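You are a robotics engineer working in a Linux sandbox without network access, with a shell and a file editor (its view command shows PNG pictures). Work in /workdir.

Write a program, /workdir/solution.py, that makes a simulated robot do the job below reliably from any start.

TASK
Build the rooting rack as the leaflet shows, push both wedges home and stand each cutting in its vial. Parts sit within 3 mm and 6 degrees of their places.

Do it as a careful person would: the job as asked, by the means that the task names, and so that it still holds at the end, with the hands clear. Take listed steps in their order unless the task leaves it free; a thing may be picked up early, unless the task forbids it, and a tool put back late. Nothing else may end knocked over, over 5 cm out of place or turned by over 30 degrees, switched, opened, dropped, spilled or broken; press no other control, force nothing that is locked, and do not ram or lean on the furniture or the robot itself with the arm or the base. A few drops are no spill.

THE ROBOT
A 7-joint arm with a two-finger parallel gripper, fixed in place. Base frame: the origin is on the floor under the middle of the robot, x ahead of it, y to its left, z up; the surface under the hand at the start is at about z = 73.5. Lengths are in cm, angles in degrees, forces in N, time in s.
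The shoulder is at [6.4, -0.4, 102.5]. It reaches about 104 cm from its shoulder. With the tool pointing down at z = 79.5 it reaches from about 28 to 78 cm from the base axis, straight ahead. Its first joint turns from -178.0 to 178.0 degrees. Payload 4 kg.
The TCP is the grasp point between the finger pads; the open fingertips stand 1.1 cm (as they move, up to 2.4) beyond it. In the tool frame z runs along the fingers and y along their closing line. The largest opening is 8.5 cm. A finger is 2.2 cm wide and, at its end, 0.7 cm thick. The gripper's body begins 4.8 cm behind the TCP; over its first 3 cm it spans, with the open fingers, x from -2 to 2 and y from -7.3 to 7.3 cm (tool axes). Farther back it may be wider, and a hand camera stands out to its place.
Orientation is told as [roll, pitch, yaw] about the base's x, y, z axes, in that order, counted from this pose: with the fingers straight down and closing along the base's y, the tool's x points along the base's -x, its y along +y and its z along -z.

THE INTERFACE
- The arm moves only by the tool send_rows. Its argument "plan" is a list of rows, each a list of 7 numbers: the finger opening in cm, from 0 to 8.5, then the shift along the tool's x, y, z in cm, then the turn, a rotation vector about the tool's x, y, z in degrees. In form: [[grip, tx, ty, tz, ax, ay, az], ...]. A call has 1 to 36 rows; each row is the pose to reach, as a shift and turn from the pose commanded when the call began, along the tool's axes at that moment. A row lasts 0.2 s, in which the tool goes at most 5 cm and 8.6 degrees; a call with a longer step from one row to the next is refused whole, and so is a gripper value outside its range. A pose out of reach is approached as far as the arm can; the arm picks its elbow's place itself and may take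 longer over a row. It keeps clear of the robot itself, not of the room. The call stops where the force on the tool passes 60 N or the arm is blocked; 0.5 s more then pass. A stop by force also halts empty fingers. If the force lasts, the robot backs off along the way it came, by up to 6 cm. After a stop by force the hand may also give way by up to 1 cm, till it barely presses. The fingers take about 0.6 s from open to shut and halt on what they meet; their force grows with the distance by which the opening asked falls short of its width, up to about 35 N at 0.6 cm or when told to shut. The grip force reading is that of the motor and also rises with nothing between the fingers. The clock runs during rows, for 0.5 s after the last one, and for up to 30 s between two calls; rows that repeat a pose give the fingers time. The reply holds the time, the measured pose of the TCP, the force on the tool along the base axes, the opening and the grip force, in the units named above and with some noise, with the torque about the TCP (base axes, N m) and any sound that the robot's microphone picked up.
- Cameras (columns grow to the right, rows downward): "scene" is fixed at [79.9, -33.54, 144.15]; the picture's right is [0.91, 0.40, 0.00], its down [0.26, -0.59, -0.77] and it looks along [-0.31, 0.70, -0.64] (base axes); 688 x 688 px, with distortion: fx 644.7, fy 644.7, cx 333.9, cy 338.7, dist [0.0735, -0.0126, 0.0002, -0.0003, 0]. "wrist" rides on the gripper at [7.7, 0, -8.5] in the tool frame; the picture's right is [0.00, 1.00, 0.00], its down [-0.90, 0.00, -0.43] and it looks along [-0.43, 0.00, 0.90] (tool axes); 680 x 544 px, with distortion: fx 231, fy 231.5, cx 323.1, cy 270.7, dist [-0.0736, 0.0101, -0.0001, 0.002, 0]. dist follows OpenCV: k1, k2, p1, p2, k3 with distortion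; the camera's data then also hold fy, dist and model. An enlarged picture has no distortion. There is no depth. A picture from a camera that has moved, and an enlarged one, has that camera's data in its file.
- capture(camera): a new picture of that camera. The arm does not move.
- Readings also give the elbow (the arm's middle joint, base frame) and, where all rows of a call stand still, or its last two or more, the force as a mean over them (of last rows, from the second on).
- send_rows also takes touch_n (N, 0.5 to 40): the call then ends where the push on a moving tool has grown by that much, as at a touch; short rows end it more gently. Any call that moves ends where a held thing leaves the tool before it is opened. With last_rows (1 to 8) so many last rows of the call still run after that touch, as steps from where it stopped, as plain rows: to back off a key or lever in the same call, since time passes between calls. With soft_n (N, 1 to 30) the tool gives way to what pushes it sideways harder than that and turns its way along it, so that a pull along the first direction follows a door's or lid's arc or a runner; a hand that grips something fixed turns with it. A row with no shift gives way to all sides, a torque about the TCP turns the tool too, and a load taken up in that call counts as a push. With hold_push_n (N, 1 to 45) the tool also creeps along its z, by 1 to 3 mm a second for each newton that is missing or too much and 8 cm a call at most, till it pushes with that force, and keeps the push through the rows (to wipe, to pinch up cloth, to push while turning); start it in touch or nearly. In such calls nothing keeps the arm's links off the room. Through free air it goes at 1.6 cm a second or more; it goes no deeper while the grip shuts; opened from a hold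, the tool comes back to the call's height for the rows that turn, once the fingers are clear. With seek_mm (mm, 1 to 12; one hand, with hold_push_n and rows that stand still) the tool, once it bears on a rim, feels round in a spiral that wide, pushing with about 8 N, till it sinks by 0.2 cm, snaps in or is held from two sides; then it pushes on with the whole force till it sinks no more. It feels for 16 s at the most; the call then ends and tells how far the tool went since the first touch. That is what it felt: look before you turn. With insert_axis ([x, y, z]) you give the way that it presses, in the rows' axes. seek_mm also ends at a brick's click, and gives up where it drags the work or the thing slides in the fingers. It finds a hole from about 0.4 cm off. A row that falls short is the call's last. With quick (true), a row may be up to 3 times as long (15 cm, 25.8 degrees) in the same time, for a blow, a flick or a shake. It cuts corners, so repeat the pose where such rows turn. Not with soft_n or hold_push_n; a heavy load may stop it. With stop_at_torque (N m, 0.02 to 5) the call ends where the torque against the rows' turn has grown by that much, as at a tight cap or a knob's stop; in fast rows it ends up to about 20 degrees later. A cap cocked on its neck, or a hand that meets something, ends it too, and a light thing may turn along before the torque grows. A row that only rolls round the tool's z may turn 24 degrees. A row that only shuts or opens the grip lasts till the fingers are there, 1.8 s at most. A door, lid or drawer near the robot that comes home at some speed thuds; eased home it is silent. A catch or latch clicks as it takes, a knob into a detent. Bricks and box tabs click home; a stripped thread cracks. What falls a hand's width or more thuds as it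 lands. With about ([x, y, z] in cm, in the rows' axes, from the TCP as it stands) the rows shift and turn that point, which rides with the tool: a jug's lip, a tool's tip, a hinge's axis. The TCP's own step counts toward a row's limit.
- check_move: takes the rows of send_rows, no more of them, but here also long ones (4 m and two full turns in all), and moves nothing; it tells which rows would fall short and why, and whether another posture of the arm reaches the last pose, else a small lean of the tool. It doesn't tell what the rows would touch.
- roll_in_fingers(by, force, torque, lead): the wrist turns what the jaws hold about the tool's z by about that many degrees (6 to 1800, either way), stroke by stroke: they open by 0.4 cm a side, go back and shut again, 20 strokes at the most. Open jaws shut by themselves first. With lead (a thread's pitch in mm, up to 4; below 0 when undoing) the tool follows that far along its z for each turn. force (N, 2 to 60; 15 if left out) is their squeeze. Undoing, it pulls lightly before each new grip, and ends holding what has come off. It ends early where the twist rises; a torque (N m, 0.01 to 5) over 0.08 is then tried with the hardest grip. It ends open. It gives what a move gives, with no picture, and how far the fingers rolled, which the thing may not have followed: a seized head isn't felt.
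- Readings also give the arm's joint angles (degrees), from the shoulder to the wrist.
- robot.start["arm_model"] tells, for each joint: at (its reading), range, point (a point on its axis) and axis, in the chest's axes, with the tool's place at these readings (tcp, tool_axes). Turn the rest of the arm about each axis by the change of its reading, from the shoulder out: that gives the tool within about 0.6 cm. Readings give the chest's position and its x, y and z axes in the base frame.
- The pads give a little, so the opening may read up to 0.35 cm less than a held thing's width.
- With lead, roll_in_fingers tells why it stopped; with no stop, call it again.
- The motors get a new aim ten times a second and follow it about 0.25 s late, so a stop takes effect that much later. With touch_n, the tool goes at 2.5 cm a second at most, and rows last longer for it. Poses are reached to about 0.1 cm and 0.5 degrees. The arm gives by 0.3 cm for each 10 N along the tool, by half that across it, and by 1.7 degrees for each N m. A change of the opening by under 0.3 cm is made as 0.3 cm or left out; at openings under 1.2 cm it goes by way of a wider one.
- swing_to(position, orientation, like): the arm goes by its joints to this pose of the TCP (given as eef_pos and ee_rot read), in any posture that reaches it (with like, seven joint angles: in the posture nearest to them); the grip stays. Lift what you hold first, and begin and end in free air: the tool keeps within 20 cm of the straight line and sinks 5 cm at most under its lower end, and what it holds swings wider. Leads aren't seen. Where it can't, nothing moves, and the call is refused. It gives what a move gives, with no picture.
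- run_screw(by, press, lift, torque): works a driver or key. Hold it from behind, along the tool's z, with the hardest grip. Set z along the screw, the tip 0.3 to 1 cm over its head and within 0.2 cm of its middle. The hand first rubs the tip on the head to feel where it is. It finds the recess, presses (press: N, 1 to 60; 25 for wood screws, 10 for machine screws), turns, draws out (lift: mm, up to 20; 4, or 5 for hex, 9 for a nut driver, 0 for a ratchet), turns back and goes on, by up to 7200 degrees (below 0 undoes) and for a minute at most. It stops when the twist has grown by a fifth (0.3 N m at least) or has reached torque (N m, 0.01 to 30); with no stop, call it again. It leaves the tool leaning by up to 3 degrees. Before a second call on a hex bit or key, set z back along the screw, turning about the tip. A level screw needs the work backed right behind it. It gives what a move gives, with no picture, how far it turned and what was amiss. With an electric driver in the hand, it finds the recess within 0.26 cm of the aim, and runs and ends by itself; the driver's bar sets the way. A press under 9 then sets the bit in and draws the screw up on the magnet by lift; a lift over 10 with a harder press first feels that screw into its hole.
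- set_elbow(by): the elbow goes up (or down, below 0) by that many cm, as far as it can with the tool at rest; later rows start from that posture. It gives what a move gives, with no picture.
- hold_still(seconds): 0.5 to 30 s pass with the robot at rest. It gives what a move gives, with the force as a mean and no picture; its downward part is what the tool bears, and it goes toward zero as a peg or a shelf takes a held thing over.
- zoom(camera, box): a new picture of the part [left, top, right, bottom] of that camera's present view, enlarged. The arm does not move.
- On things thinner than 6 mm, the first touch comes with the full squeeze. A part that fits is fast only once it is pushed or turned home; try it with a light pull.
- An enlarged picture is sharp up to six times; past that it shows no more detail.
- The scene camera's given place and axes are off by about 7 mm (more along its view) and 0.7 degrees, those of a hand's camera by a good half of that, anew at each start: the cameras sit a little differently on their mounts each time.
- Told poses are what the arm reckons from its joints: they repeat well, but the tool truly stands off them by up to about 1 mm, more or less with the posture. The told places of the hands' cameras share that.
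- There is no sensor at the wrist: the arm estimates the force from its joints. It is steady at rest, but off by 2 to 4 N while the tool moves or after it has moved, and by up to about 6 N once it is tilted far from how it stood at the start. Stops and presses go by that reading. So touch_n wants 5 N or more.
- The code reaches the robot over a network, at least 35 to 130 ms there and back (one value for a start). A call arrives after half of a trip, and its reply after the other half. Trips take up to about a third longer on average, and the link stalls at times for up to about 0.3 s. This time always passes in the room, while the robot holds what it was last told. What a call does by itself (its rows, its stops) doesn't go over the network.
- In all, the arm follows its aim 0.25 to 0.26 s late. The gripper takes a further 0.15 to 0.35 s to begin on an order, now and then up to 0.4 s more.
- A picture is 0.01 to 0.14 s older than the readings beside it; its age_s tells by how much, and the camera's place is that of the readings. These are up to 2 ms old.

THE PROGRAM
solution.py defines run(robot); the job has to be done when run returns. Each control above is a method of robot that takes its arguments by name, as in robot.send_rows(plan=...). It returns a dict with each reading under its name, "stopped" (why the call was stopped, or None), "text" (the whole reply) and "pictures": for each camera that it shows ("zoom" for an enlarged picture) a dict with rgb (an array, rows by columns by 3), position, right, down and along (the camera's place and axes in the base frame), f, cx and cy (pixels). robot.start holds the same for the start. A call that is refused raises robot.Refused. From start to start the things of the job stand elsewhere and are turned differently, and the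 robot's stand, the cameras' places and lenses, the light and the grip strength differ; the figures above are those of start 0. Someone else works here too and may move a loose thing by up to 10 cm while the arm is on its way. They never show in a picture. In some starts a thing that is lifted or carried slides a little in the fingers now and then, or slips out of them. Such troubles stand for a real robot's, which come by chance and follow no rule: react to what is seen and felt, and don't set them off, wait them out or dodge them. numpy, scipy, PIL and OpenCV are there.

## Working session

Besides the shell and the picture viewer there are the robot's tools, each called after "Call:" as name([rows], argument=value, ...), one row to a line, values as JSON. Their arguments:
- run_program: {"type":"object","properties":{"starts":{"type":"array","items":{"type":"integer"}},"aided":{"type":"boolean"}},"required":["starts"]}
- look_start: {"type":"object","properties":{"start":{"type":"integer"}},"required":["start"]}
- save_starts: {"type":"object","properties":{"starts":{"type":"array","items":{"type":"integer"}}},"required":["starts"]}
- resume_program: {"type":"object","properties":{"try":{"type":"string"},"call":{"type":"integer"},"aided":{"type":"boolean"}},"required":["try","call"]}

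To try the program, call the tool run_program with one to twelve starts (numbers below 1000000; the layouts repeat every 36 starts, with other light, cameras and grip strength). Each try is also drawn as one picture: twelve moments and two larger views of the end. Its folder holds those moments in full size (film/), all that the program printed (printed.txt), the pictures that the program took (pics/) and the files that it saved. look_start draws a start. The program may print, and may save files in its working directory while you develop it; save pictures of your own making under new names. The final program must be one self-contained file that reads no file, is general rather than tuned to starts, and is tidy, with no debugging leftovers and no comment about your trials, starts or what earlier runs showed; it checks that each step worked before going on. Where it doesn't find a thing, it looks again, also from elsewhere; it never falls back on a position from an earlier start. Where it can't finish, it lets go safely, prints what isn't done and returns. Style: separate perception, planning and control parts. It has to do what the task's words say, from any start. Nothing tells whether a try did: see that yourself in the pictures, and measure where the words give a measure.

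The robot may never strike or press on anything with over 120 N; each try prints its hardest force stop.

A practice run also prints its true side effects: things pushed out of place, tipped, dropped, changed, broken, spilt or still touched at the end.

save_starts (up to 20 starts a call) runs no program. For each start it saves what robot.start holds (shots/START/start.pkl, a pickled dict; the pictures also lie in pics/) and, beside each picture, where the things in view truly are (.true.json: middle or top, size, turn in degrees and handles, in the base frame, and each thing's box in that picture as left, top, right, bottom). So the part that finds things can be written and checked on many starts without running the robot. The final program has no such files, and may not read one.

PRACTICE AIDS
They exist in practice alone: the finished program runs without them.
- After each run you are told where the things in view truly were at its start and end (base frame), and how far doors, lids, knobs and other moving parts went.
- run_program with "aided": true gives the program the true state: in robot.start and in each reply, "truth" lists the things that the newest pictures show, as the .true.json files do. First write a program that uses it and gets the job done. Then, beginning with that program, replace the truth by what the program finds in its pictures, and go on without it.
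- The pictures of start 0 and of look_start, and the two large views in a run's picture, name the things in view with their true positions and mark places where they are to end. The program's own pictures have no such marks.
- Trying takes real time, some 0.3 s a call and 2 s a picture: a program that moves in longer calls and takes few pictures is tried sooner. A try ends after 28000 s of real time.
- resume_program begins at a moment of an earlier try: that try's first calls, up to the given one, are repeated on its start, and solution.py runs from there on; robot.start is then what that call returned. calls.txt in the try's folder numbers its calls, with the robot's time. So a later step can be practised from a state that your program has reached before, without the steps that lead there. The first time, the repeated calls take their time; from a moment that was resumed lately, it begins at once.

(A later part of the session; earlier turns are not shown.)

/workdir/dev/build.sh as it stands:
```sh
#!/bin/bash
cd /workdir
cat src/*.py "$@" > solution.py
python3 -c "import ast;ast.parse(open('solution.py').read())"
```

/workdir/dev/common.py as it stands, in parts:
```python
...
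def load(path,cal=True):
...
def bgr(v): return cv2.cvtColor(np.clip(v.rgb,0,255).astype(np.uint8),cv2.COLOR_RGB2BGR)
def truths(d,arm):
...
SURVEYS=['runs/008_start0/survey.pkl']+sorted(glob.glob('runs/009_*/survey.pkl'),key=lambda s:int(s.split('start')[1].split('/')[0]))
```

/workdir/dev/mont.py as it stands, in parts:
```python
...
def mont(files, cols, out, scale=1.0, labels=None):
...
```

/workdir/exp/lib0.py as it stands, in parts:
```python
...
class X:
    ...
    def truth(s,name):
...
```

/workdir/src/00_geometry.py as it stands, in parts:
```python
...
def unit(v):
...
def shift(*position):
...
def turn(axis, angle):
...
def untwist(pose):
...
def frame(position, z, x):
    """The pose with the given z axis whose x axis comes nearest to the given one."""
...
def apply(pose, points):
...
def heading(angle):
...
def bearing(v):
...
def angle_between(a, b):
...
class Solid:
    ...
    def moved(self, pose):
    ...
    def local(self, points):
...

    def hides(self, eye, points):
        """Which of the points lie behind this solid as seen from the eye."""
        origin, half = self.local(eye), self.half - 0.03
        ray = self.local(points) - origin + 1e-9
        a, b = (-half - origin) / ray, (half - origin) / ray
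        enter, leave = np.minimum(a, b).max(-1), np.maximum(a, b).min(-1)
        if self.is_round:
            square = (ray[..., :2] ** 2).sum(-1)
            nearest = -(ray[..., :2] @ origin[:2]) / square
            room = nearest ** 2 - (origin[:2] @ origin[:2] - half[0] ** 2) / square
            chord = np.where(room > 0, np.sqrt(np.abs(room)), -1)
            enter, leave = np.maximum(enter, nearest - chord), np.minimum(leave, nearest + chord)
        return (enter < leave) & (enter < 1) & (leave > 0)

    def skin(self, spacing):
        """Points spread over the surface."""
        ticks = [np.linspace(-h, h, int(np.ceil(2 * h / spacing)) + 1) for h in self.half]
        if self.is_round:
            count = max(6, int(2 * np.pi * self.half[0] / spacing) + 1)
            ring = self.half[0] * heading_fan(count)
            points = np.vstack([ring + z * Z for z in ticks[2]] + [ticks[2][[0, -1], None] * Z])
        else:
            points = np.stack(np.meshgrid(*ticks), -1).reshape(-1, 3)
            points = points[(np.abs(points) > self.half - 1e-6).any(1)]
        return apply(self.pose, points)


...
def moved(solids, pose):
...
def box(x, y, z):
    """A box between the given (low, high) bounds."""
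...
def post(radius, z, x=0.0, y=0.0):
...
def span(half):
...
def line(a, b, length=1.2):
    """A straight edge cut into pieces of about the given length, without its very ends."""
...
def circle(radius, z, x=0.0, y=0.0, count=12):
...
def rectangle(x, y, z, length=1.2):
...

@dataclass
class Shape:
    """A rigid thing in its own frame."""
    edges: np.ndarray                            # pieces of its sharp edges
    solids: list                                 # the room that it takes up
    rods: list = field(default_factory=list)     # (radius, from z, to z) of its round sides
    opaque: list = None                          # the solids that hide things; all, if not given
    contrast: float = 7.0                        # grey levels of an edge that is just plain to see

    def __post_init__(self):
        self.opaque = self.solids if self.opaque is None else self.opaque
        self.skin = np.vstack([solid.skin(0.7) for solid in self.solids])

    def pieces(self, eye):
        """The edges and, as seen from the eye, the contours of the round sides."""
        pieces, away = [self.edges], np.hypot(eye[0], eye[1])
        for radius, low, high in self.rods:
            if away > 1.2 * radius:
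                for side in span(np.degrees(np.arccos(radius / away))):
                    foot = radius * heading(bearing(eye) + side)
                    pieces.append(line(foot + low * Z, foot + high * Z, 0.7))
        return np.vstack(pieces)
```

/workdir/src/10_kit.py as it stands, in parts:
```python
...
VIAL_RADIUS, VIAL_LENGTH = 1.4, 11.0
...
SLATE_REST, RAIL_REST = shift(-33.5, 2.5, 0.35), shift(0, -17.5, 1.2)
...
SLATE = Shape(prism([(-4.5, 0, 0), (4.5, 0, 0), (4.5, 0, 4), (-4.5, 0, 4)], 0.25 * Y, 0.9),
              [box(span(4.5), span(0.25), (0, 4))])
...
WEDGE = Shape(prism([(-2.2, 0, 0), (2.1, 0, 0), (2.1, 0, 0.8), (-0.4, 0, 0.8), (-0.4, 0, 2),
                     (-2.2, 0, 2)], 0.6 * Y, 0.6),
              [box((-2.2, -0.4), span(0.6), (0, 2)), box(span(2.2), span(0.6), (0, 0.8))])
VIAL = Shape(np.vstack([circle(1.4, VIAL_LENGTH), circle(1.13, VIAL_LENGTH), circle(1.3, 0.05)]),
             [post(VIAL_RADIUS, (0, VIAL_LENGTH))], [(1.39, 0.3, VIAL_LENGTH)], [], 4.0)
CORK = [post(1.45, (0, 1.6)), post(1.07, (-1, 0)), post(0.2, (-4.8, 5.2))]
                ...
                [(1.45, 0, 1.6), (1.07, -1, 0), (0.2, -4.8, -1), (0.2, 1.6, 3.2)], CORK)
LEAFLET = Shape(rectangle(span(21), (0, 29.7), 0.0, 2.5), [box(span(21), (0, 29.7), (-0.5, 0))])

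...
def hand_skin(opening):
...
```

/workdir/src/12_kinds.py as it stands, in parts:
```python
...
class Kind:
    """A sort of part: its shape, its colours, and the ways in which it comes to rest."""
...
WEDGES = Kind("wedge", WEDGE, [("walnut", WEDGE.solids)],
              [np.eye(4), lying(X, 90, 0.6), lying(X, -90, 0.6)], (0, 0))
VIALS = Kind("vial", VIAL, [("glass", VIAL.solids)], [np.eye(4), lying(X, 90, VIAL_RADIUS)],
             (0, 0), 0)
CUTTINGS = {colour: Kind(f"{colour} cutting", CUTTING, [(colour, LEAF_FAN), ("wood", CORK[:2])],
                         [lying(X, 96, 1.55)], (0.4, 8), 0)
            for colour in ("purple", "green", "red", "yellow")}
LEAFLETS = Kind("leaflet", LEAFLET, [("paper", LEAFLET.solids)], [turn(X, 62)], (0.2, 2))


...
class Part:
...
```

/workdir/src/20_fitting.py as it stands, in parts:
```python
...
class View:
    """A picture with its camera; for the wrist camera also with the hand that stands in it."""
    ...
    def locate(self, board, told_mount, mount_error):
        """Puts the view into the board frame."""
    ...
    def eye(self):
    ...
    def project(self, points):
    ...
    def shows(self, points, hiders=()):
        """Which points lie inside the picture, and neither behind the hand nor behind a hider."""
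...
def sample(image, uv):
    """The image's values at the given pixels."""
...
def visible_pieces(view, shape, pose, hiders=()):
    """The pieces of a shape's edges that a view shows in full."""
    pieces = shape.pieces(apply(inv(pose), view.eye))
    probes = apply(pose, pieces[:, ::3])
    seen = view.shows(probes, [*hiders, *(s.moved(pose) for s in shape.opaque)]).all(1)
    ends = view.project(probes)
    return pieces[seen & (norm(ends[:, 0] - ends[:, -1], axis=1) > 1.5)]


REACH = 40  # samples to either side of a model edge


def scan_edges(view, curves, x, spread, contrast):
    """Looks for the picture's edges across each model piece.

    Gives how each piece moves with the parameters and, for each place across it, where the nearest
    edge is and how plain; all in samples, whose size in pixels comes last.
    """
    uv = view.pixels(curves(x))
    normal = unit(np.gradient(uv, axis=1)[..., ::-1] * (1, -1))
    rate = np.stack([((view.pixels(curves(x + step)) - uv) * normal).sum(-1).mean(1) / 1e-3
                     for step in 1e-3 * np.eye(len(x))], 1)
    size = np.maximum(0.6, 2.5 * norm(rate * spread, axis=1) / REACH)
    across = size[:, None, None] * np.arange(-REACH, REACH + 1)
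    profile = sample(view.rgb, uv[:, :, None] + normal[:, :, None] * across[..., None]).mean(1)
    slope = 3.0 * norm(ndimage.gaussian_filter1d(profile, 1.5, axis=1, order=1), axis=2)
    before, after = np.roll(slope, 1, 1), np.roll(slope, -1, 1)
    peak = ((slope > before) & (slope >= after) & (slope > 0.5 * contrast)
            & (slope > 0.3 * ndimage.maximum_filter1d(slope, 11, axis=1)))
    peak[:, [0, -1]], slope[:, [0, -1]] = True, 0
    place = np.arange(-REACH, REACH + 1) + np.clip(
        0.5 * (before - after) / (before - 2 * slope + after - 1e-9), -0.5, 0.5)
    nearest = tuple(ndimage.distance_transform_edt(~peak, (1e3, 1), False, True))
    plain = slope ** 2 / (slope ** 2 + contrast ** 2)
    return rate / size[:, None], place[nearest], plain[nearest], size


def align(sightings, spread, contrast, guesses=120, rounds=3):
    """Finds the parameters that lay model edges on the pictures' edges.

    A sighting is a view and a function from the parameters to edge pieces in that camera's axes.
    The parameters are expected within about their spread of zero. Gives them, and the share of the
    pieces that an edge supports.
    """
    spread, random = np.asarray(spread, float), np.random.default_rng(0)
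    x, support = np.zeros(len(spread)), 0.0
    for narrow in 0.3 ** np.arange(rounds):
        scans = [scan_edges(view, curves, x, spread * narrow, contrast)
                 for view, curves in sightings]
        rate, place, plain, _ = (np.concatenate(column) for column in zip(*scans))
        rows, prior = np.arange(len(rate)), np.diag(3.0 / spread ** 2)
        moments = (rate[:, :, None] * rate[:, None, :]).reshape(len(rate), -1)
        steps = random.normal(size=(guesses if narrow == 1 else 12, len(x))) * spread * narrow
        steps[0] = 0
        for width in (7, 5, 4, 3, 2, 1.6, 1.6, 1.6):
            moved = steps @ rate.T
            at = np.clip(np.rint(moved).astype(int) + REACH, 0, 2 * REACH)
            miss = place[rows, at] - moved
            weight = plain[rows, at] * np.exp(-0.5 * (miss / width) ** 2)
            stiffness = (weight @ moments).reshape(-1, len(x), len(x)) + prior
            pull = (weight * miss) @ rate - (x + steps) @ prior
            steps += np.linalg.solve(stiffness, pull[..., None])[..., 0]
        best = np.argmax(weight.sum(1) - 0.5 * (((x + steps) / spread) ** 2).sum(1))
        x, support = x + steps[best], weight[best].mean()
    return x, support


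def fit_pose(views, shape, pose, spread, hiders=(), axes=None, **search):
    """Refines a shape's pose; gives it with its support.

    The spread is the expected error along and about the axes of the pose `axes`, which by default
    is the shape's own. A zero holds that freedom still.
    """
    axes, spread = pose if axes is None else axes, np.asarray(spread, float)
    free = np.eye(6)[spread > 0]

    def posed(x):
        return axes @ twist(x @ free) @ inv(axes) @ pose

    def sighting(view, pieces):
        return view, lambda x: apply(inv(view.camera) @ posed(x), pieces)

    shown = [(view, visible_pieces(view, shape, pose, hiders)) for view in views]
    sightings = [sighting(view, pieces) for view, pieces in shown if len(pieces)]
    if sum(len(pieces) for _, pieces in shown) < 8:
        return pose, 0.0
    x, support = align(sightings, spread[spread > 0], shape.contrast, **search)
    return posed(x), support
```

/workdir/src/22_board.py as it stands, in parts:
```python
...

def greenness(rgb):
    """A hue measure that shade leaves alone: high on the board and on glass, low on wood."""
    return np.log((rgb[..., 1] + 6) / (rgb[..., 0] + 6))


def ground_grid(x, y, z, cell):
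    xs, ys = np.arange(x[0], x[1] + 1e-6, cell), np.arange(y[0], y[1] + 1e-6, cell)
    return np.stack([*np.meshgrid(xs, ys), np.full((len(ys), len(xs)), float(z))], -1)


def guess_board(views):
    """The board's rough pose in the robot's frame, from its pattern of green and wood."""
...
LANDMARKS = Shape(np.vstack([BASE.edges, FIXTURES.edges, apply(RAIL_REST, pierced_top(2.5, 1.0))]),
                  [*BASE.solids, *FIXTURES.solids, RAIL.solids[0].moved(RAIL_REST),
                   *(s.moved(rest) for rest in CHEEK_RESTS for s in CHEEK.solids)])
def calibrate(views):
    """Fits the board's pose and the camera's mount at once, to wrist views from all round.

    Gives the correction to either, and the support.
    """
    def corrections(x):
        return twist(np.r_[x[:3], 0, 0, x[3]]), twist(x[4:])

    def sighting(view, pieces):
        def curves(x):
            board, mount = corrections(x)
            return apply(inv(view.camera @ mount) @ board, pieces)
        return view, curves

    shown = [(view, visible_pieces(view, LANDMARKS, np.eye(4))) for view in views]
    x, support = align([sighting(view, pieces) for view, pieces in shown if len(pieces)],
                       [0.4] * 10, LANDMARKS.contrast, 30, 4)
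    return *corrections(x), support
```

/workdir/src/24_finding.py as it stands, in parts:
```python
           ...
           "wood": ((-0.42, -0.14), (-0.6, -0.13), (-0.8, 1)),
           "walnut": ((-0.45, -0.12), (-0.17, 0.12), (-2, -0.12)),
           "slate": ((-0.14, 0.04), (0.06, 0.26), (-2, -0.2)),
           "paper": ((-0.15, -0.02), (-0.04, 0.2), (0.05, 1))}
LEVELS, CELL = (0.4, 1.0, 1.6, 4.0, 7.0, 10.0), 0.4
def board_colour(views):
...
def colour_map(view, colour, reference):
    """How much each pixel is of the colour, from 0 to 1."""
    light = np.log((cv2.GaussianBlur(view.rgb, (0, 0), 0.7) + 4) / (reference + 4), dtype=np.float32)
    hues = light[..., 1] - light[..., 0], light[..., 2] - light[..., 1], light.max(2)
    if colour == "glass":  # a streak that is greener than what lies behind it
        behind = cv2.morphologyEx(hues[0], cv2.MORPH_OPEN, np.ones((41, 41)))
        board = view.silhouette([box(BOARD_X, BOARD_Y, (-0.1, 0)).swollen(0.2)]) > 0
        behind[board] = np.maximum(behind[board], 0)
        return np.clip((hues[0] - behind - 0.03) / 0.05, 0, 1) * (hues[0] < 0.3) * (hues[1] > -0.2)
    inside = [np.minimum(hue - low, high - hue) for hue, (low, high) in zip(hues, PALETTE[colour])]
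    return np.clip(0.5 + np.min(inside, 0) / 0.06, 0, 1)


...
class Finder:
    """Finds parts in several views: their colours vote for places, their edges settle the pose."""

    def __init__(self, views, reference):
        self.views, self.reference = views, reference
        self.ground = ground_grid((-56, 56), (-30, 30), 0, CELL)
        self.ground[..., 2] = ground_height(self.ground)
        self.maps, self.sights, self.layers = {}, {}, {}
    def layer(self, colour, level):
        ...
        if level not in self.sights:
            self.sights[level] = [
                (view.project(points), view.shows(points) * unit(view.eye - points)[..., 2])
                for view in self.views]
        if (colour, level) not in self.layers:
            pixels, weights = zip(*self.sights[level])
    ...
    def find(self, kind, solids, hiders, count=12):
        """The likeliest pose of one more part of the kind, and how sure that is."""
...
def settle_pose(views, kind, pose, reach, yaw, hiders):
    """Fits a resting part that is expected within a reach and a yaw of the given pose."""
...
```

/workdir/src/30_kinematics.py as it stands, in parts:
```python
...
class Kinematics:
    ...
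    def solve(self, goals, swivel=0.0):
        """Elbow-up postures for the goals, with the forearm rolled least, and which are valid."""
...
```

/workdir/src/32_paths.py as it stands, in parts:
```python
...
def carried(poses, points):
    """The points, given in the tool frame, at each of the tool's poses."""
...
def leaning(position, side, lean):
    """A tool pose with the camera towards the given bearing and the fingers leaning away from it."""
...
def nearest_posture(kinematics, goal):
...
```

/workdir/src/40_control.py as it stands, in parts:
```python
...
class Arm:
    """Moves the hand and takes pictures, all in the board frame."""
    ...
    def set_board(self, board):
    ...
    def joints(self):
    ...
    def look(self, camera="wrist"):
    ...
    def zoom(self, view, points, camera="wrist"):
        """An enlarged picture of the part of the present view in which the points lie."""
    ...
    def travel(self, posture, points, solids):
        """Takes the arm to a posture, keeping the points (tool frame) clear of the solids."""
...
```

View /workdir/view/a.png

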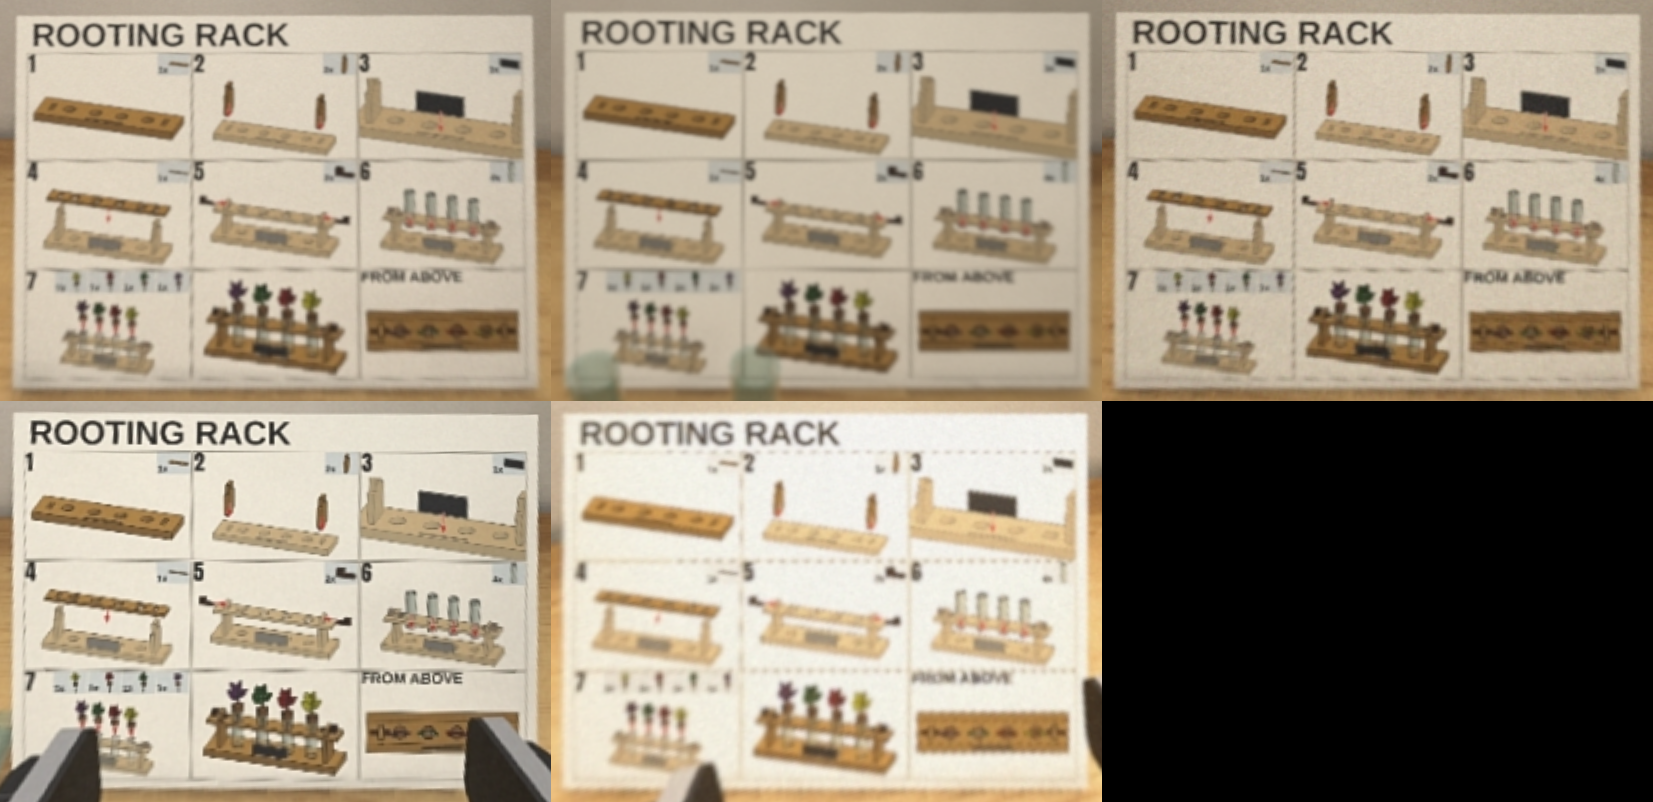

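```bash
cd /workdir; python3 - <<'EOF'
p='src/00_geometry.py'; s=open(p).read()
a=s.index('@dataclass\nclass Shape')
s=s[:a]+'''@dataclass
class Shape:
    """A rigid thing in its own frame."""
    edges: np.ndarray                            # pieces of its sharp edges
    solids: list                                 # the room that it takes up
    rods: list = field(default_factory=list)     # (radius, from z, to z) of its round sides
    opaque: list = None                          # the solids that hide things; all, if not given
    glass: bool = False                          # whether it shows by its tint alone

    def __post_init__(self):
        self.opaque = self.solids if self.opaque is None else self.opaque
        self.skin = np.vstack([solid.skin(0.7) for solid in self.solids])

    def pieces(self, eye):
        """The edges and the contours of the round sides, as seen from the eye.

        Contours and circles run anticlockwise round what they enclose.
        """
        from_below = self.edges[:, :1, 2:] > eye[2]
        pieces, away = [np.where(from_below, self.edges[:, ::-1], self.edges)], norm(eye[:2])
        for radius, *ends in self.rods:
            if away > 1.2 * radius:
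                for side in (1, -1):
                    foot = radius * heading(bearing(eye) + side * np.degrees(np.arccos(radius / away)))
                    pieces.append(line(*(foot + z * Z for z in ends[::side]), 0.7))
        return np.vstack(pieces)


'''
open(p,'w').write(s)
p='src/10_kit.py'; s=open(p).read()
s=s.replace('''VIAL = Shape(np.vstack([circle(1.4, VIAL_LENGTH), circle(1.13, VIAL_LENGTH), circle(1.3, 0.05)]),
             [post(VIAL_RADIUS, (0, VIAL_LENGTH))], [(1.39, 0.3, VIAL_LENGTH)], [], 4.0)''','''VIAL = Shape(np.vstack([circle(1.4, VIAL_LENGTH), circle(1.13, VIAL_LENGTH)[:, ::-1], circle(1.3, 0.05)]),
             [post(VIAL_RADIUS, (0, VIAL_LENGTH))], [(1.39, 0.3, VIAL_LENGTH)], [], glass=True)''')
s=s.replace('''LEAFLET = Shape(rectangle(span(21), (0, 29.7), 0.0, 2.5), [box(span(21), (0, 29.7), (-0.5, 0))])''','''LEAFLET = Shape(rectangle(span(21), (0, 29.7), 0.0, 2.5), [box(span(21), (-0.5, 29.7), (-0.8, 0))])
LEAFLET_LEAN = shift(0, 0, -0.3) @ turn(X, 60)''')
open(p,'w').write(s)
p='src/20_fitting.py'; s=open(p).read()
s=s.replace('def scan_edges(view, curves, x, spread, contrast):','def scan_edges(view, curves, x, spread, glass):')
s=s.replace('''    slope = 3.0 * norm(ndimage.gaussian_filter1d(profile, 1.5, axis=1, order=1), axis=2)
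''','''    if glass:
        slope = np.maximum(0, 500 * ndimage.gaussian_filter1d(greenness(profile), 1.5, 1, order=1))
    else:
        slope = 3.0 * norm(ndimage.gaussian_filter1d(profile, 1.5, 1, order=1), axis=2)
''')
s=s.replace('0.5 * contrast','0.5 * CONTRAST').replace('contrast ** 2','CONTRAST ** 2')
s=s.replace('REACH = 40  # samples to either side of a model edge','''REACH = 40      # samples to either side of a model edge
CONTRAST = 7.0  # grey levels of an edge that is just plain to see


def greenness(rgb):
    """A hue measure that shade leaves alone: high on the board and on glass, low on wood."""
    return np.log((rgb[..., 1] + 6) / (rgb[..., 0] + 6))''')
s=s.replace('def align(sightings, spread, contrast, guesses','def align(sightings, spread, glass=False, guesses').replace('spread * narrow, contrast)','spread * narrow, glass)').replace('shape.contrast','shape.glass')
s=s.replace("(s.moved(pose) for s in shape.opaque)","moved(shape.opaque, pose)")
s=s.replace('''            moved = steps @ rate.T
            at = np.clip(np.rint(moved).astype(int) + REACH, 0, 2 * REACH)
            miss = place[rows, at] - moved''','''            offset = steps @ rate.T
            at = np.clip(np.rint(offset).astype(int) + REACH, 0, 2 * REACH)
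            miss = place[rows, at] - offset''')
open(p,'w').write(s)
p='src/22_board.py'; s=open(p).read()
a=s.index('def greenness'); b=s.index('def ground_grid'); s=s[:a]+s[b:]
s=s.replace("[0.4] * 10, LANDMARKS.contrast, 30, 4)","[0.4] * 10, guesses=30, rounds=4)")
open(p,'w').write(s)
p='src/12_kinds.py'; s=open(p).read()
s=s.replace('''LEAFLETS = Kind("leaflet", LEAFLET, [("paper", LEAFLET.solids)], [turn(X, 62)], (0.2, 2))\n''','')
open(p,'w').write(s)
p='src/24_finding.py'; s=open(p).read()
s=s.replace('''(-2, -0.2)),
           "paper": ((-0.15, -0.02), (-0.04, 0.2), (0.05, 1))}''','''(-2, -0.2))}''').replace('(-0.17, 0.12), (-2, -0.12)','(-0.17, 0.18), (-2, -0.12)')
s=s.replace("ground_grid((-56, 56), (-30, 30), 0, CELL)","ground_grid((-56, 56), (-28, 28), 0, CELL)")
open(p,'w').write(s)
EOF
cat > src/26_leaflet.py <<'EOF'
# ==================================================================================================
# Perception: the leaflet
# ==================================================================================================

LEAF_HUES = {"purple": (-0.3, 0.45), "green": (0.45, -0.4), "red": (-0.8, 0), "yellow": (0, -0.8)}


def find_leaflet(views, reference):
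    """The leaflet's pose, from where its lower rim parts paper from table, and the support."""
    def rim(margin):
        return np.array([(x, -margin, 0) for x in range(-20, 21, 4)]
                        + [(x, y, 0) for x in span(21 + margin) for y in range(1, 14, 3)])

    poses = np.array([shift(x, y, 0) @ turn(Z, yaw) @ LEAFLET_LEAN for x, y, yaw in
                      itertools.product(range(-20, 21), range(9, 24), range(-30, 31, 3))])
    inside, outside, votes = carried(poses, rim(-0.8)), carried(poses, rim(0.9)), 0
    for view in views:
        wood = colour_map(view, "wood", reference)
        contrast = sample(wood, view.project(outside)) - sample(wood, view.project(inside))
        votes += (contrast * view.shows(inside) * view.shows(outside)).sum(1)
    pose = poses[np.argmax(votes)]
    return fit_pose(views, LEAFLET, pose, (0.6, 0.6, 0.1, 0.5, 0, 1.5),
                    axes=frame(pose[:3, 3], Z, pose[:3, 0]))


def read_leaflet(views, leaflet):
    """The leaves' colours from left to right in the drawing of the finished rack; None if unclear."""
    band = ground_grid(span(6), (6.6, 8.6), 0, 0.08)
    points = apply(leaflet, band)
    votes = {colour: np.zeros(band.shape[1]) for colour in LEAF_HUES}
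    for view in views:
        if view.shows(points).all():
            light = np.log(sample(view.rgb, view.project(points)) + 4)
            hue = np.diff(light - np.percentile(light, 80, axis=(0, 1)), axis=2)
            for colour, expected in LEAF_HUES.items():
                likeness = np.maximum(0, unit(hue) @ unit(expected) - 0.85)
                votes[colour] += (likeness * (hue ** 2).sum(2)).sum(0)
    places = {colour: band[0, np.argmax(ndimage.gaussian_filter1d(vote, 5)), 0]
              for colour, vote in votes.items()}
    order = sorted(places, key=places.get)
    steps = np.diff([places[colour] for colour in order])
    return order if steps.min() > max(1.0, 0.5 * steps.max()) else None


EOF
cat > dev/t_find.py <<'EOF'
from common import *
NAMES={'purple':'trade','green':'pothos','red':'coleus','yellow':'philo'}
for i in (map(int,sys.argv[1:]) if sys.argv[1:] else range(len(SURVEYS))):
    d,arm,views=load(SURVEYS[i]); T=truths(d,arm); t0=time.time(); ref=board_colour(views)
    L,s=find_leaflet(views,ref); order=read_leaflet(views,L)
    F=Finder(views,ref); hiders=LANDMARKS.solids+moved(SLATE.solids,SLATE_REST); out=[''.join(c[0] for c in order or 'x')]
    solids=hiders+[box(span(22),(-1,40),(-2,30)).moved(frame(L[:3,3],Z,L[:3,0]))]
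    for kind in [*CUTTINGS.values(),*[WEDGES]*3,*[VIALS]*5]:
        pose,sure=F.find(kind,solids,hiders)
        if pose is None: out.append(f'{kind.name[:3]}:none'); continue
        part=Part(kind,pose); solids=solids+part.solids; hiders=hiders+part.hiders
        key=NAMES.get(kind.name.split()[0],kind.name); c=apply(pose,{'wedge':(0,0,1),'vial':(0,0,5.5)}.get(kind.name,(0,0,1.75)))
        n,p,yaw,tilt=min([t for t in T if key in t[0]],key=lambda t:norm(t[1]-c))
        dy=(bearing(pose[:3,0])-yaw+180)%360-180 if kind.name=='wedge' else angle_between(pose[:3,2],np.sin(np.radians(tilt))*heading(yaw-90)+np.cos(np.radians(tilt))*Z)
        out.append(f'{kind.name[:1]}:{sure:.2f}/{norm(p-c):.1f}/{dy:.0f}'+(f'@{c[0]:.0f},{c[1]:.0f}' if norm(p-c)>1 else ''))
    print(SURVEYS[i].split('_')[1][5:7],' '.join(out[:1]+out[5:]),round(time.time()-t0),flush=True)
EOF
dev/build.sh; dev/py dev/t_find.py
```

```text
0/ pgry w:0.62/0.2/0 w:0.62/0.1/-0 w:0.17/73.4/153@53,-27 v:0.23/0.6/1 v:0.18/0.2/0 v:0.17/0.1/0 v:0.12/2.2/0@-43,-3 v:0.12/0.1/0 15
1/ pgry w:0.66/0.1/-0 w:0.26/41.5/52@55,-27 w:0.20/27.7/73@24,-25 v:0.26/0.1/0 v:0.20/0.4/3 v:0.20/0.1/0 v:0.15/2.5/0@-43,-8 v:0.09/11.0/90@-50,-7 15
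2/ pgry w:0.67/0.1/-0 w:0.66/0.1/-0 w:0.21/0.3/-135 v:0.13/2.5/0@-40,-15 v:0.12/0.1/0 v:0.10/4.8/0@-43,-15 v:0.09/0.1/0 v:0.08/2.7/0@-35,-2 15
3/ pgry w:0.61/0.1/-1 w:0.55/0.1/1 w:0.23/1.2/-139@-39,-22 v:0.11/0.1/0 v:0.10/2.6/0@-37,-1 v:0.07/0.1/0 v:0.06/36.5/90@30,28 v:0.09/0.1/0 13
5/ pgry w:0.75/0.1/0 w:0.53/0.1/1 w:0.28/17.2/-22@53,-27 v:0.16/0.1/0 v:0.17/2.1/0@-44,1 v:0.11/4.5/0@-47,1 v:0.10/7.0/0@-49,2 v:0.08/13.9/90@-55,3 14
6/ pgry w:0.68/0.1/-0 w:0.68/0.1/-0 w:0.19/36.6/-78@-12,-27 v:0.16/0.1/0 v:0.14/0.1/0 v:0.09/29.6/90@-31,28 v:0.07/0.3/0 v:0.06/0.3/0 14
8/ pgry w:0.71/0.1/0 w:0.62/0.1/1 w:0.32/4.1/-173@-44,-1 v:0.12/0.2/0 v:0.10/0.1/0 v:0.09/2.6/0@-40,-10 v:0.08/0.3/0 v:0.07/39.2/90@-29,29 15
12 pgry w:0.67/0.1/-0 w:0.63/0.2/0 w:0.32/41.2/-145@55,-27 v:0.18/0.3/0 v:0.17/0.1/0 v:0.14/0.2/0 v:0.13/2.6/0@-40,-7 v:0.11/0.1/0 14
14 pgry w:0.55/0.1/0 w:0.55/0.1/-1 w:0.16/15.9/-54@-1,-27 v:0.16/0.1/0 v:0.13/0.1/0 v:0.13/0.1/0 v:0.12/8.2/90@-42,-22 v:0.10/0.8/0 14
15 pgry w:0.76/0.1/1 w:0.72/0.1/0 w:0.22/17.1/46@0,-25 v:0.21/0.1/0 v:0.19/0.3/180 v:0.15/0.1/0 v:0.13/2.2/0@-39,-23 v:0.10/2.4/0@-36,-15 13
19 pgry w:0.66/0.1/-0 w:0.57/0.2/1 w:0.23/24.8/-65@-22,-25 v:0.25/0.2/0 v:0.23/0.1/0 v:0.15/3.2/0@-45,-10 v:0.12/0.1/0 v:0.11/0.1/0 13
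22 pgry w:0.42/0.6/-1 w:0.56/0.0/-0 w:0.35/0.9/-178 v:0.23/0.2/0 v:0.17/1.7/0@-40,-14 v:0.15/0.5/0 v:0.11/0.1/0 v:0.11/2.7/0@-39,-20 13
24 pgry w:0.63/0.1/-1 w:0.61/0.1/1 w:0.19/23.2/-35@-53,-25 v:0.14/0.8/0 v:0.14/0.7/0 v:0.09/7.6/93@-28,15 v:0.08/0.1/0 v:0.10/4.3/0@-43,-14 13
```

```bash
cd /workdir; cat >> dev/common.py <<'EOF'
def overlay(v,shape,pose,hiders=(),size=400,green=False,pad=1.3,others=()):
    uv=v.project(apply(pose,shape.skin)); lo,hi=np.clip(uv.min(0),0,v.size),np.clip(uv.max(0),0,v.size); c=(lo+hi)/2; h=max((hi-lo).max()/2*pad,10); k=size/(2*h)
    M=np.array([[k,0,size/2-k*c[0]],[0,k,size/2-k*c[1]]])
    src=bgr(v) if not green else cv2.cvtColor(np.clip(128+greenness(v.rgb)*500,0,255).astype(np.uint8),cv2.COLOR_GRAY2BGR)
    im=cv2.warpAffine(src,M,(size,size),flags=cv2.INTER_CUBIC)
    for sh,po,col in ((shape,pose,(0,0,255)),*[(a,b,(255,255,0)) for a,b in others]):
        for pc in visible_pieces(v,sh,po,hiders):
            for q in (v.project(apply(po,pc[::3]))@M[:,:2].T+M[:,2]):
                if 0<=q[0]<size-1 and 0<=q[1]<size-1: im[int(round(q[1])),int(round(q[0]))]=col; im[int(round(q[1]))+(q[1]<size-2),int(round(q[0]))]=col
    return im
EOF
cat > /tmp/t.py <<'EOF'
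from common import *
ims=[];lab=[]
d,arm,views=load(SURVEYS[1]); T=truths(d,arm)
c=[t for t in T if 'vial' in t[0] and t[3]<10][1][1]; P=shift(c[0],c[1],0)
for v in views:
    if len(visible_pieces(v,VIAL,P))>20:
        p,s=fit_pose([v],VIAL,P,(.05,.05,0,0,0,0)); ims.append(overlay(v,VIAL,P,green=True,size=300)); lab.append(round(s,2))
n,c,yaw,_=[t for t in T if 'wedge' in t[0] and t[1][0]<0][0]; P=shift(c[0],c[1],0)@turn(Z,yaw); ref=board_colour(views)
for v in views:
    if len(visible_pieces(v,WEDGE,P))>10:
        l=np.log((sample(v.rgb,v.project(c[None]-.4*Z))[0]+4)/(ref+4)); ims.append(overlay(v,WEDGE,P,size=300)); lab.append(np.r_[np.diff(l),l.max()].round(2))
mont(ims,5,'view/a.png',1,lab)
EOF
dev/py /tmp/t.py
```

```text
(no output)
```

View /workdir/view/a.png

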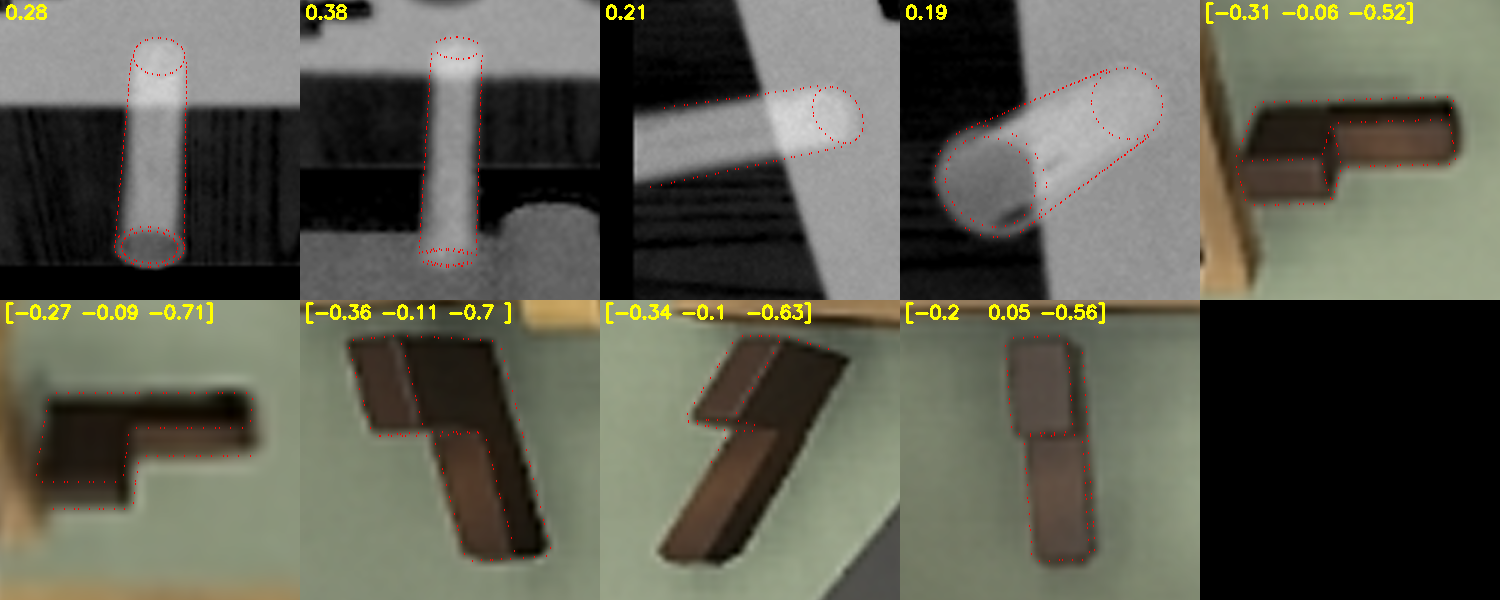

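```bash
cd /workdir; python3 - <<'EOF'
p='src/24_finding.py'; s=open(p).read()
s=s.replace('''    def __init__(self, views, reference):
        self.views, self.reference = views, reference
''','''    def __init__(self, views, reference, hiders):
        self.views, self.reference = views, reference
        self.tall = [solid for solid in hiders if solid.pose[2, 3] > 2]
''')
s=s.replace('''            self.sights[level] = [
                (view.project(points), view.shows(points) * unit(view.eye - points)[..., 2])
                for view in self.views]''','''            self.sights[level] = [
                (view.project(points),
                 view.shows(points, self.tall) * np.maximum(0, unit(view.eye - points)[..., 2]))
                for view in self.views]''')
s=s.replace('''    return np.clip(0.5 + np.min(inside, 0) / 0.06, 0, 1)''','''    share = np.clip(0.5 + np.min(inside, 0) / 0.06, 0, 1)
    return np.maximum(share, hues[2] < -1.1) if colour == "walnut" else share  # black in the shade''')
open(p,'w').write(s)
p='src/00_geometry.py'; s=open(p).read()
a=s.index('    def hides('); b=s.index('    def skin(')
s=s[:a]+'''    def hides(self, eye, points):
        """Which of the points (one to a row) lie behind this solid as seen from the eye."""
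        rays, to_centre = points - eye, self.pose[:3, 3] - eye
        hidden = (np.maximum(rays @ to_centre, 0) ** 2 >= np.einsum("ij,ij->i", rays, rays)
                  * (to_centre @ to_centre - self.half @ self.half))
        origin, half, ray = self.local(eye), self.half - 0.03, rays[hidden] @ self.pose[:3, :3] + 1e-9
        a, b = (-half - origin) / ray, (half - origin) / ray
        enter, leave = np.minimum(a, b).max(1), np.maximum(a, b).min(1)
        if self.is_round:
            square = (ray[:, :2] ** 2).sum(1)
            nearest = -(ray[:, :2] @ origin[:2]) / square
            room = nearest ** 2 - (origin[:2] @ origin[:2] - half[0] ** 2) / square
            chord = np.where(room > 0, np.sqrt(np.abs(room)), -1)
            enter, leave = np.maximum(enter, nearest - chord), np.minimum(leave, nearest + chord)
        hidden[hidden] = (enter < leave) & (enter < 1) & (leave > 0)
        return hidden

'''+s[b:]
open(p,'w').write(s)
s=open('dev/t_find.py').read().replace("F=Finder(views,ref); hiders=LANDMARKS.solids+moved(SLATE.solids,SLATE_REST);","hiders=LANDMARKS.solids+moved(SLATE.solids,SLATE_REST); F=Finder(views,ref,hiders);"); open('dev/t_find.py','w').write(s)
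EOF
cat > exp/e6.py <<'EOF'
import pickle, time
SURVEY = [((20, -11, 22), 180, 12), ((-8, -11, 23), 180, 20), ((-30, -8, 22), 90, -10),
          ((0, -8, 22), 90, -10), ((31, -8, 20), 90, -10), ((8, -11, 23), 0, 20), ((-22, -9, 22), 0, 12)]
def run(robot):
    arm=Arm(robot); st=robot.start
    arm.set_board(guess_board([arm.view(st['pictures'][c],c) for c in ('scene','wrist')]))
    solids=[box(span(50),(-28,22),(-5,11.2)), box(span(22),(0,30),(-1,0)).moved(shift(-3,14,0)@turn(X,60))]
    views=[]; truth={}
    for p,side,lean in (SURVEY if arm.joints[6]>0 else SURVEY[::-1]):
        arm.travel(nearest_posture(arm.kinematics,leaning(p,side,lean)),hand_skin(8.5),solids)
        r=robot.capture(camera='wrist'); views.append(arm.view(r['pictures']['wrist'],'wrist'))
        for x in r['truth']: truth[x['name'],tuple(np.round(x['centre']))]=x
    board,sup=fit_pose(views,LANDMARKS,np.eye(4),(1.2,1.2,0.4,0,0,1.2))
    arm.set_board(arm.board@board); [arm.locate(v) for v in views]
    b,m,sup=calibrate(views)
    arm.set_board(arm.board@b); arm.mount_error=arm.mount_error@m
    out=[]; done=set()
    for t in truth.values():
        c=apply(inv(arm.board),t['centre']); key=(t['name'],t['tilt']>45)
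        if key in done or not any(k in t['name'] for k in ('vial','wedge','coleus','pothos')): continue
        done.add(key)
        for side,lean in ((90,-25),(20,0),(160,10)):
            G=leaning((0,0,0),side,lean); G[:3,3]=c+(3*Z if key==('rooting vial',False) else 0)
            G=G@shift(0,0,-(14-G[2,3])/-G[2,2]); q,ok=arm.kinematics.solve(G[None])
            if not ok[0]: continue
            try: arm.travel(q[0],hand_skin(8.5),solids)
            except Setback as e: print(e); continue
            v=arm.look(); r=7 if 'wedge' not in t['name'] else 3
            out.append((t,v,arm.zoom(v,c+r*np.vstack([np.eye(3),-np.eye(3)])*((1,1,.3) if c[2]<3 else (.3,.3,1)))))
    for t,*vs in out:
        for v in vs: v.rgb=v.rgb.astype(np.uint8)
    pickle.dump(dict(board=arm.board,out=[(t,a.__dict__,b.__dict__) for t,a,b in out]),open('close.pkl','wb'))
    print(len(out))
EOF
dev/build.sh exp/e6.py; dev/py dev/t_find.py 1 11
```

```text
1/ pgry w:0.68/0.1/-1 w:0.55/0.1/0 w:0.21/41.5/58@55,-27 v:0.26/0.1/0 v:0.20/0.4/3 v:0.20/0.1/0 v:0.15/2.5/0@-43,-8 v:0.09/11.0/90@-50,-7 14
22 pgry w:0.46/1.0/-1 w:0.57/0.0/-0 w:0.22/8.6/-166@21,-25 v:0.23/0.2/0 v:0.17/1.7/0@-40,-14 v:0.15/0.5/0 v:0.11/0.1/0 v:0.11/2.7/0@-39,-20 14
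```

Call:
run_program(starts=[1], aided=true)

```text
start 1: the program ran to its end; ended at 147 s after 83 calls; force stops 0; side effects: none; picture: runs/010_start1/film.png
truly, at the start (base frame, cm): side cheek middle [54.6, 6.0, 79.6], turned -90.0 degrees; locking wedge middle [51.6, 18.6, 75.4], turned -178.0 degrees; side cheek middle [54.7, -39.0, 79.6], turned -90.0 degrees; locking wedge middle [56.2, -42.7, 75.4], turned -164.0 degrees; top rail middle [35.7, -16.5, 76.1], turned -90.0 degrees; rooting vial middle [31.1, 11.1, 79.9], turned -141.0 degrees; tradescantia cutting middle [34.7, -45.6, 75.7], turned 115.0 degrees; rooting vial middle [45.4, 23.7, 79.9], turned 136.0 degrees; pothos cutting middle [39.1, -58.0, 75.7], turned 22.0 degrees; rooting vial middle [69.1, 13.8, 74.9], turned 89.0 degrees; coleus cutting middle [46.9, -55.7, 75.8], turned -86.0 degrees; rooting vial middle [42.4, -17.2, 79.9], turned -109.0 degrees; philodendron cutting middle [50.2, -48.3, 75.8], turned -1.0 degrees; slate sign middle [55.6, 17.0, 76.8], turned -90.0 degrees; work board middle [45.9, -16.5, 76.6], turned -90.0 degrees
truly, at the end (base frame, cm): side cheek middle [54.6, 6.0, 79.6], turned -90.0 degrees; locking wedge middle [51.6, 18.6, 75.4], turned -178.0 degrees; side cheek middle [54.7, -39.0, 79.6], turned -90.0 degrees; locking wedge middle [56.2, -42.7, 75.4], turned -164.0 degrees; top rail middle [35.7, -16.5, 76.1], turned -90.0 degrees; rooting vial middle [31.1, 11.1, 79.9], turned -141.0 degrees; tradescantia cutting middle [34.7, -45.6, 75.7], turned 115.0 degrees; rooting vial middle [45.4, 23.7, 79.9], turned 136.0 degrees; pothos cutting middle [39.1, -58.0, 75.7], turned 22.0 degrees; rooting vial middle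 [69.1, 13.8, 74.9], turned 89.0 degrees; coleus cutting middle [46.9, -55.7, 75.8], turned -86.0 degrees; rooting vial middle [42.4, -17.2, 79.9], turned -109.0 degrees; philodendron cutting middle [50.2, -48.3, 75.8], turned -1.0 degrees; slate sign middle [55.6, 17.0, 76.8], turned -90.0 degrees; work board middle [45.9, -16.5, 76.6], turned -90.0 degrees; rooting rack base middle [53.2, -16.5, 75.4], turned -90.0 degrees
14
```

```bash
cd /workdir; cat > /tmp/t.py <<'EOF'
from common import *
D=pickle.load(open('runs/010_start1/close.pkl','rb')); B=D['board']; by=untwist(B)[5]
def mk(d):
    v=View.__new__(View); v.__dict__.update(d); v.rgb=np.float32(v.rgb); return v
groups={}
for t,a,b in D['out']: groups.setdefault((t['name'],t['tilt']),(t,[]))[1].append((mk(a),mk(b)))
ims=[];lab=[]
for t,vs in groups.values():
    c=apply(inv(B),t['centre']); yaw=t['yaw']-by; Zs=[b for a,b in vs]
    if 'vial' in t['name']: kind=VIALS; P=shift(c[0],c[1],0) if t['tilt']<45 else shift(c)@turn(Z,yaw)@turn(X,90)@shift(0,0,-5.5)
    elif 'wedge' in t['name']: kind=WEDGES; P=shift(c[0],c[1],0)@turn(Z,yaw)
    else: kind=CUTTINGS['red']; P=shift(c)@turn(Z,yaw)@turn(X,t['tilt'])@shift(0,0,-1.75)
    P2,s=settle_pose(Zs,kind,P,.15,2,LANDMARKS.solids); print(t['name'],t['size'] if 'size' in t else '',untwist(inv(P)@P2),s)
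    for v in Zs[:2]: ims.append(overlay(v,kind.shape,P2,size=500,pad=1.05 if kind is not CUTTINGS['red'] else .6)); lab.append(t['name'])
    if kind is VIALS: ims.append(overlay(Zs[0],kind.shape,P2,size=500,pad=1.05,green=True)); lab.append('')
mont(ims,4,'view/a.png',1,lab)
EOF
dev/py /tmp/t.py
```

```text
locking wedge [4.4, 1.2, 2.0] [0.   0.02 0.   0.   0.   0.28] 0.5458385449828345
rooting vial [2.8, 2.8, 11.0] [0.02 0.01 0.   0.   0.   0.  ] 0.1391092339388423
pothos cutting [5.0, 2.9, 13.0] [-0.03 -0.07  0.02 -0.79  1.1  -0.31] 0.6536464424081851
rooting vial [2.8, 2.8, 11.0] [-0.01  0.   -0.04  0.    0.58  0.  ] 0.16376232337573662
coleus cutting [5.0, 2.9, 13.0] [-0.03 -0.2   0.09  0.03  0.52 -0.07] 0.6770043473369781
```

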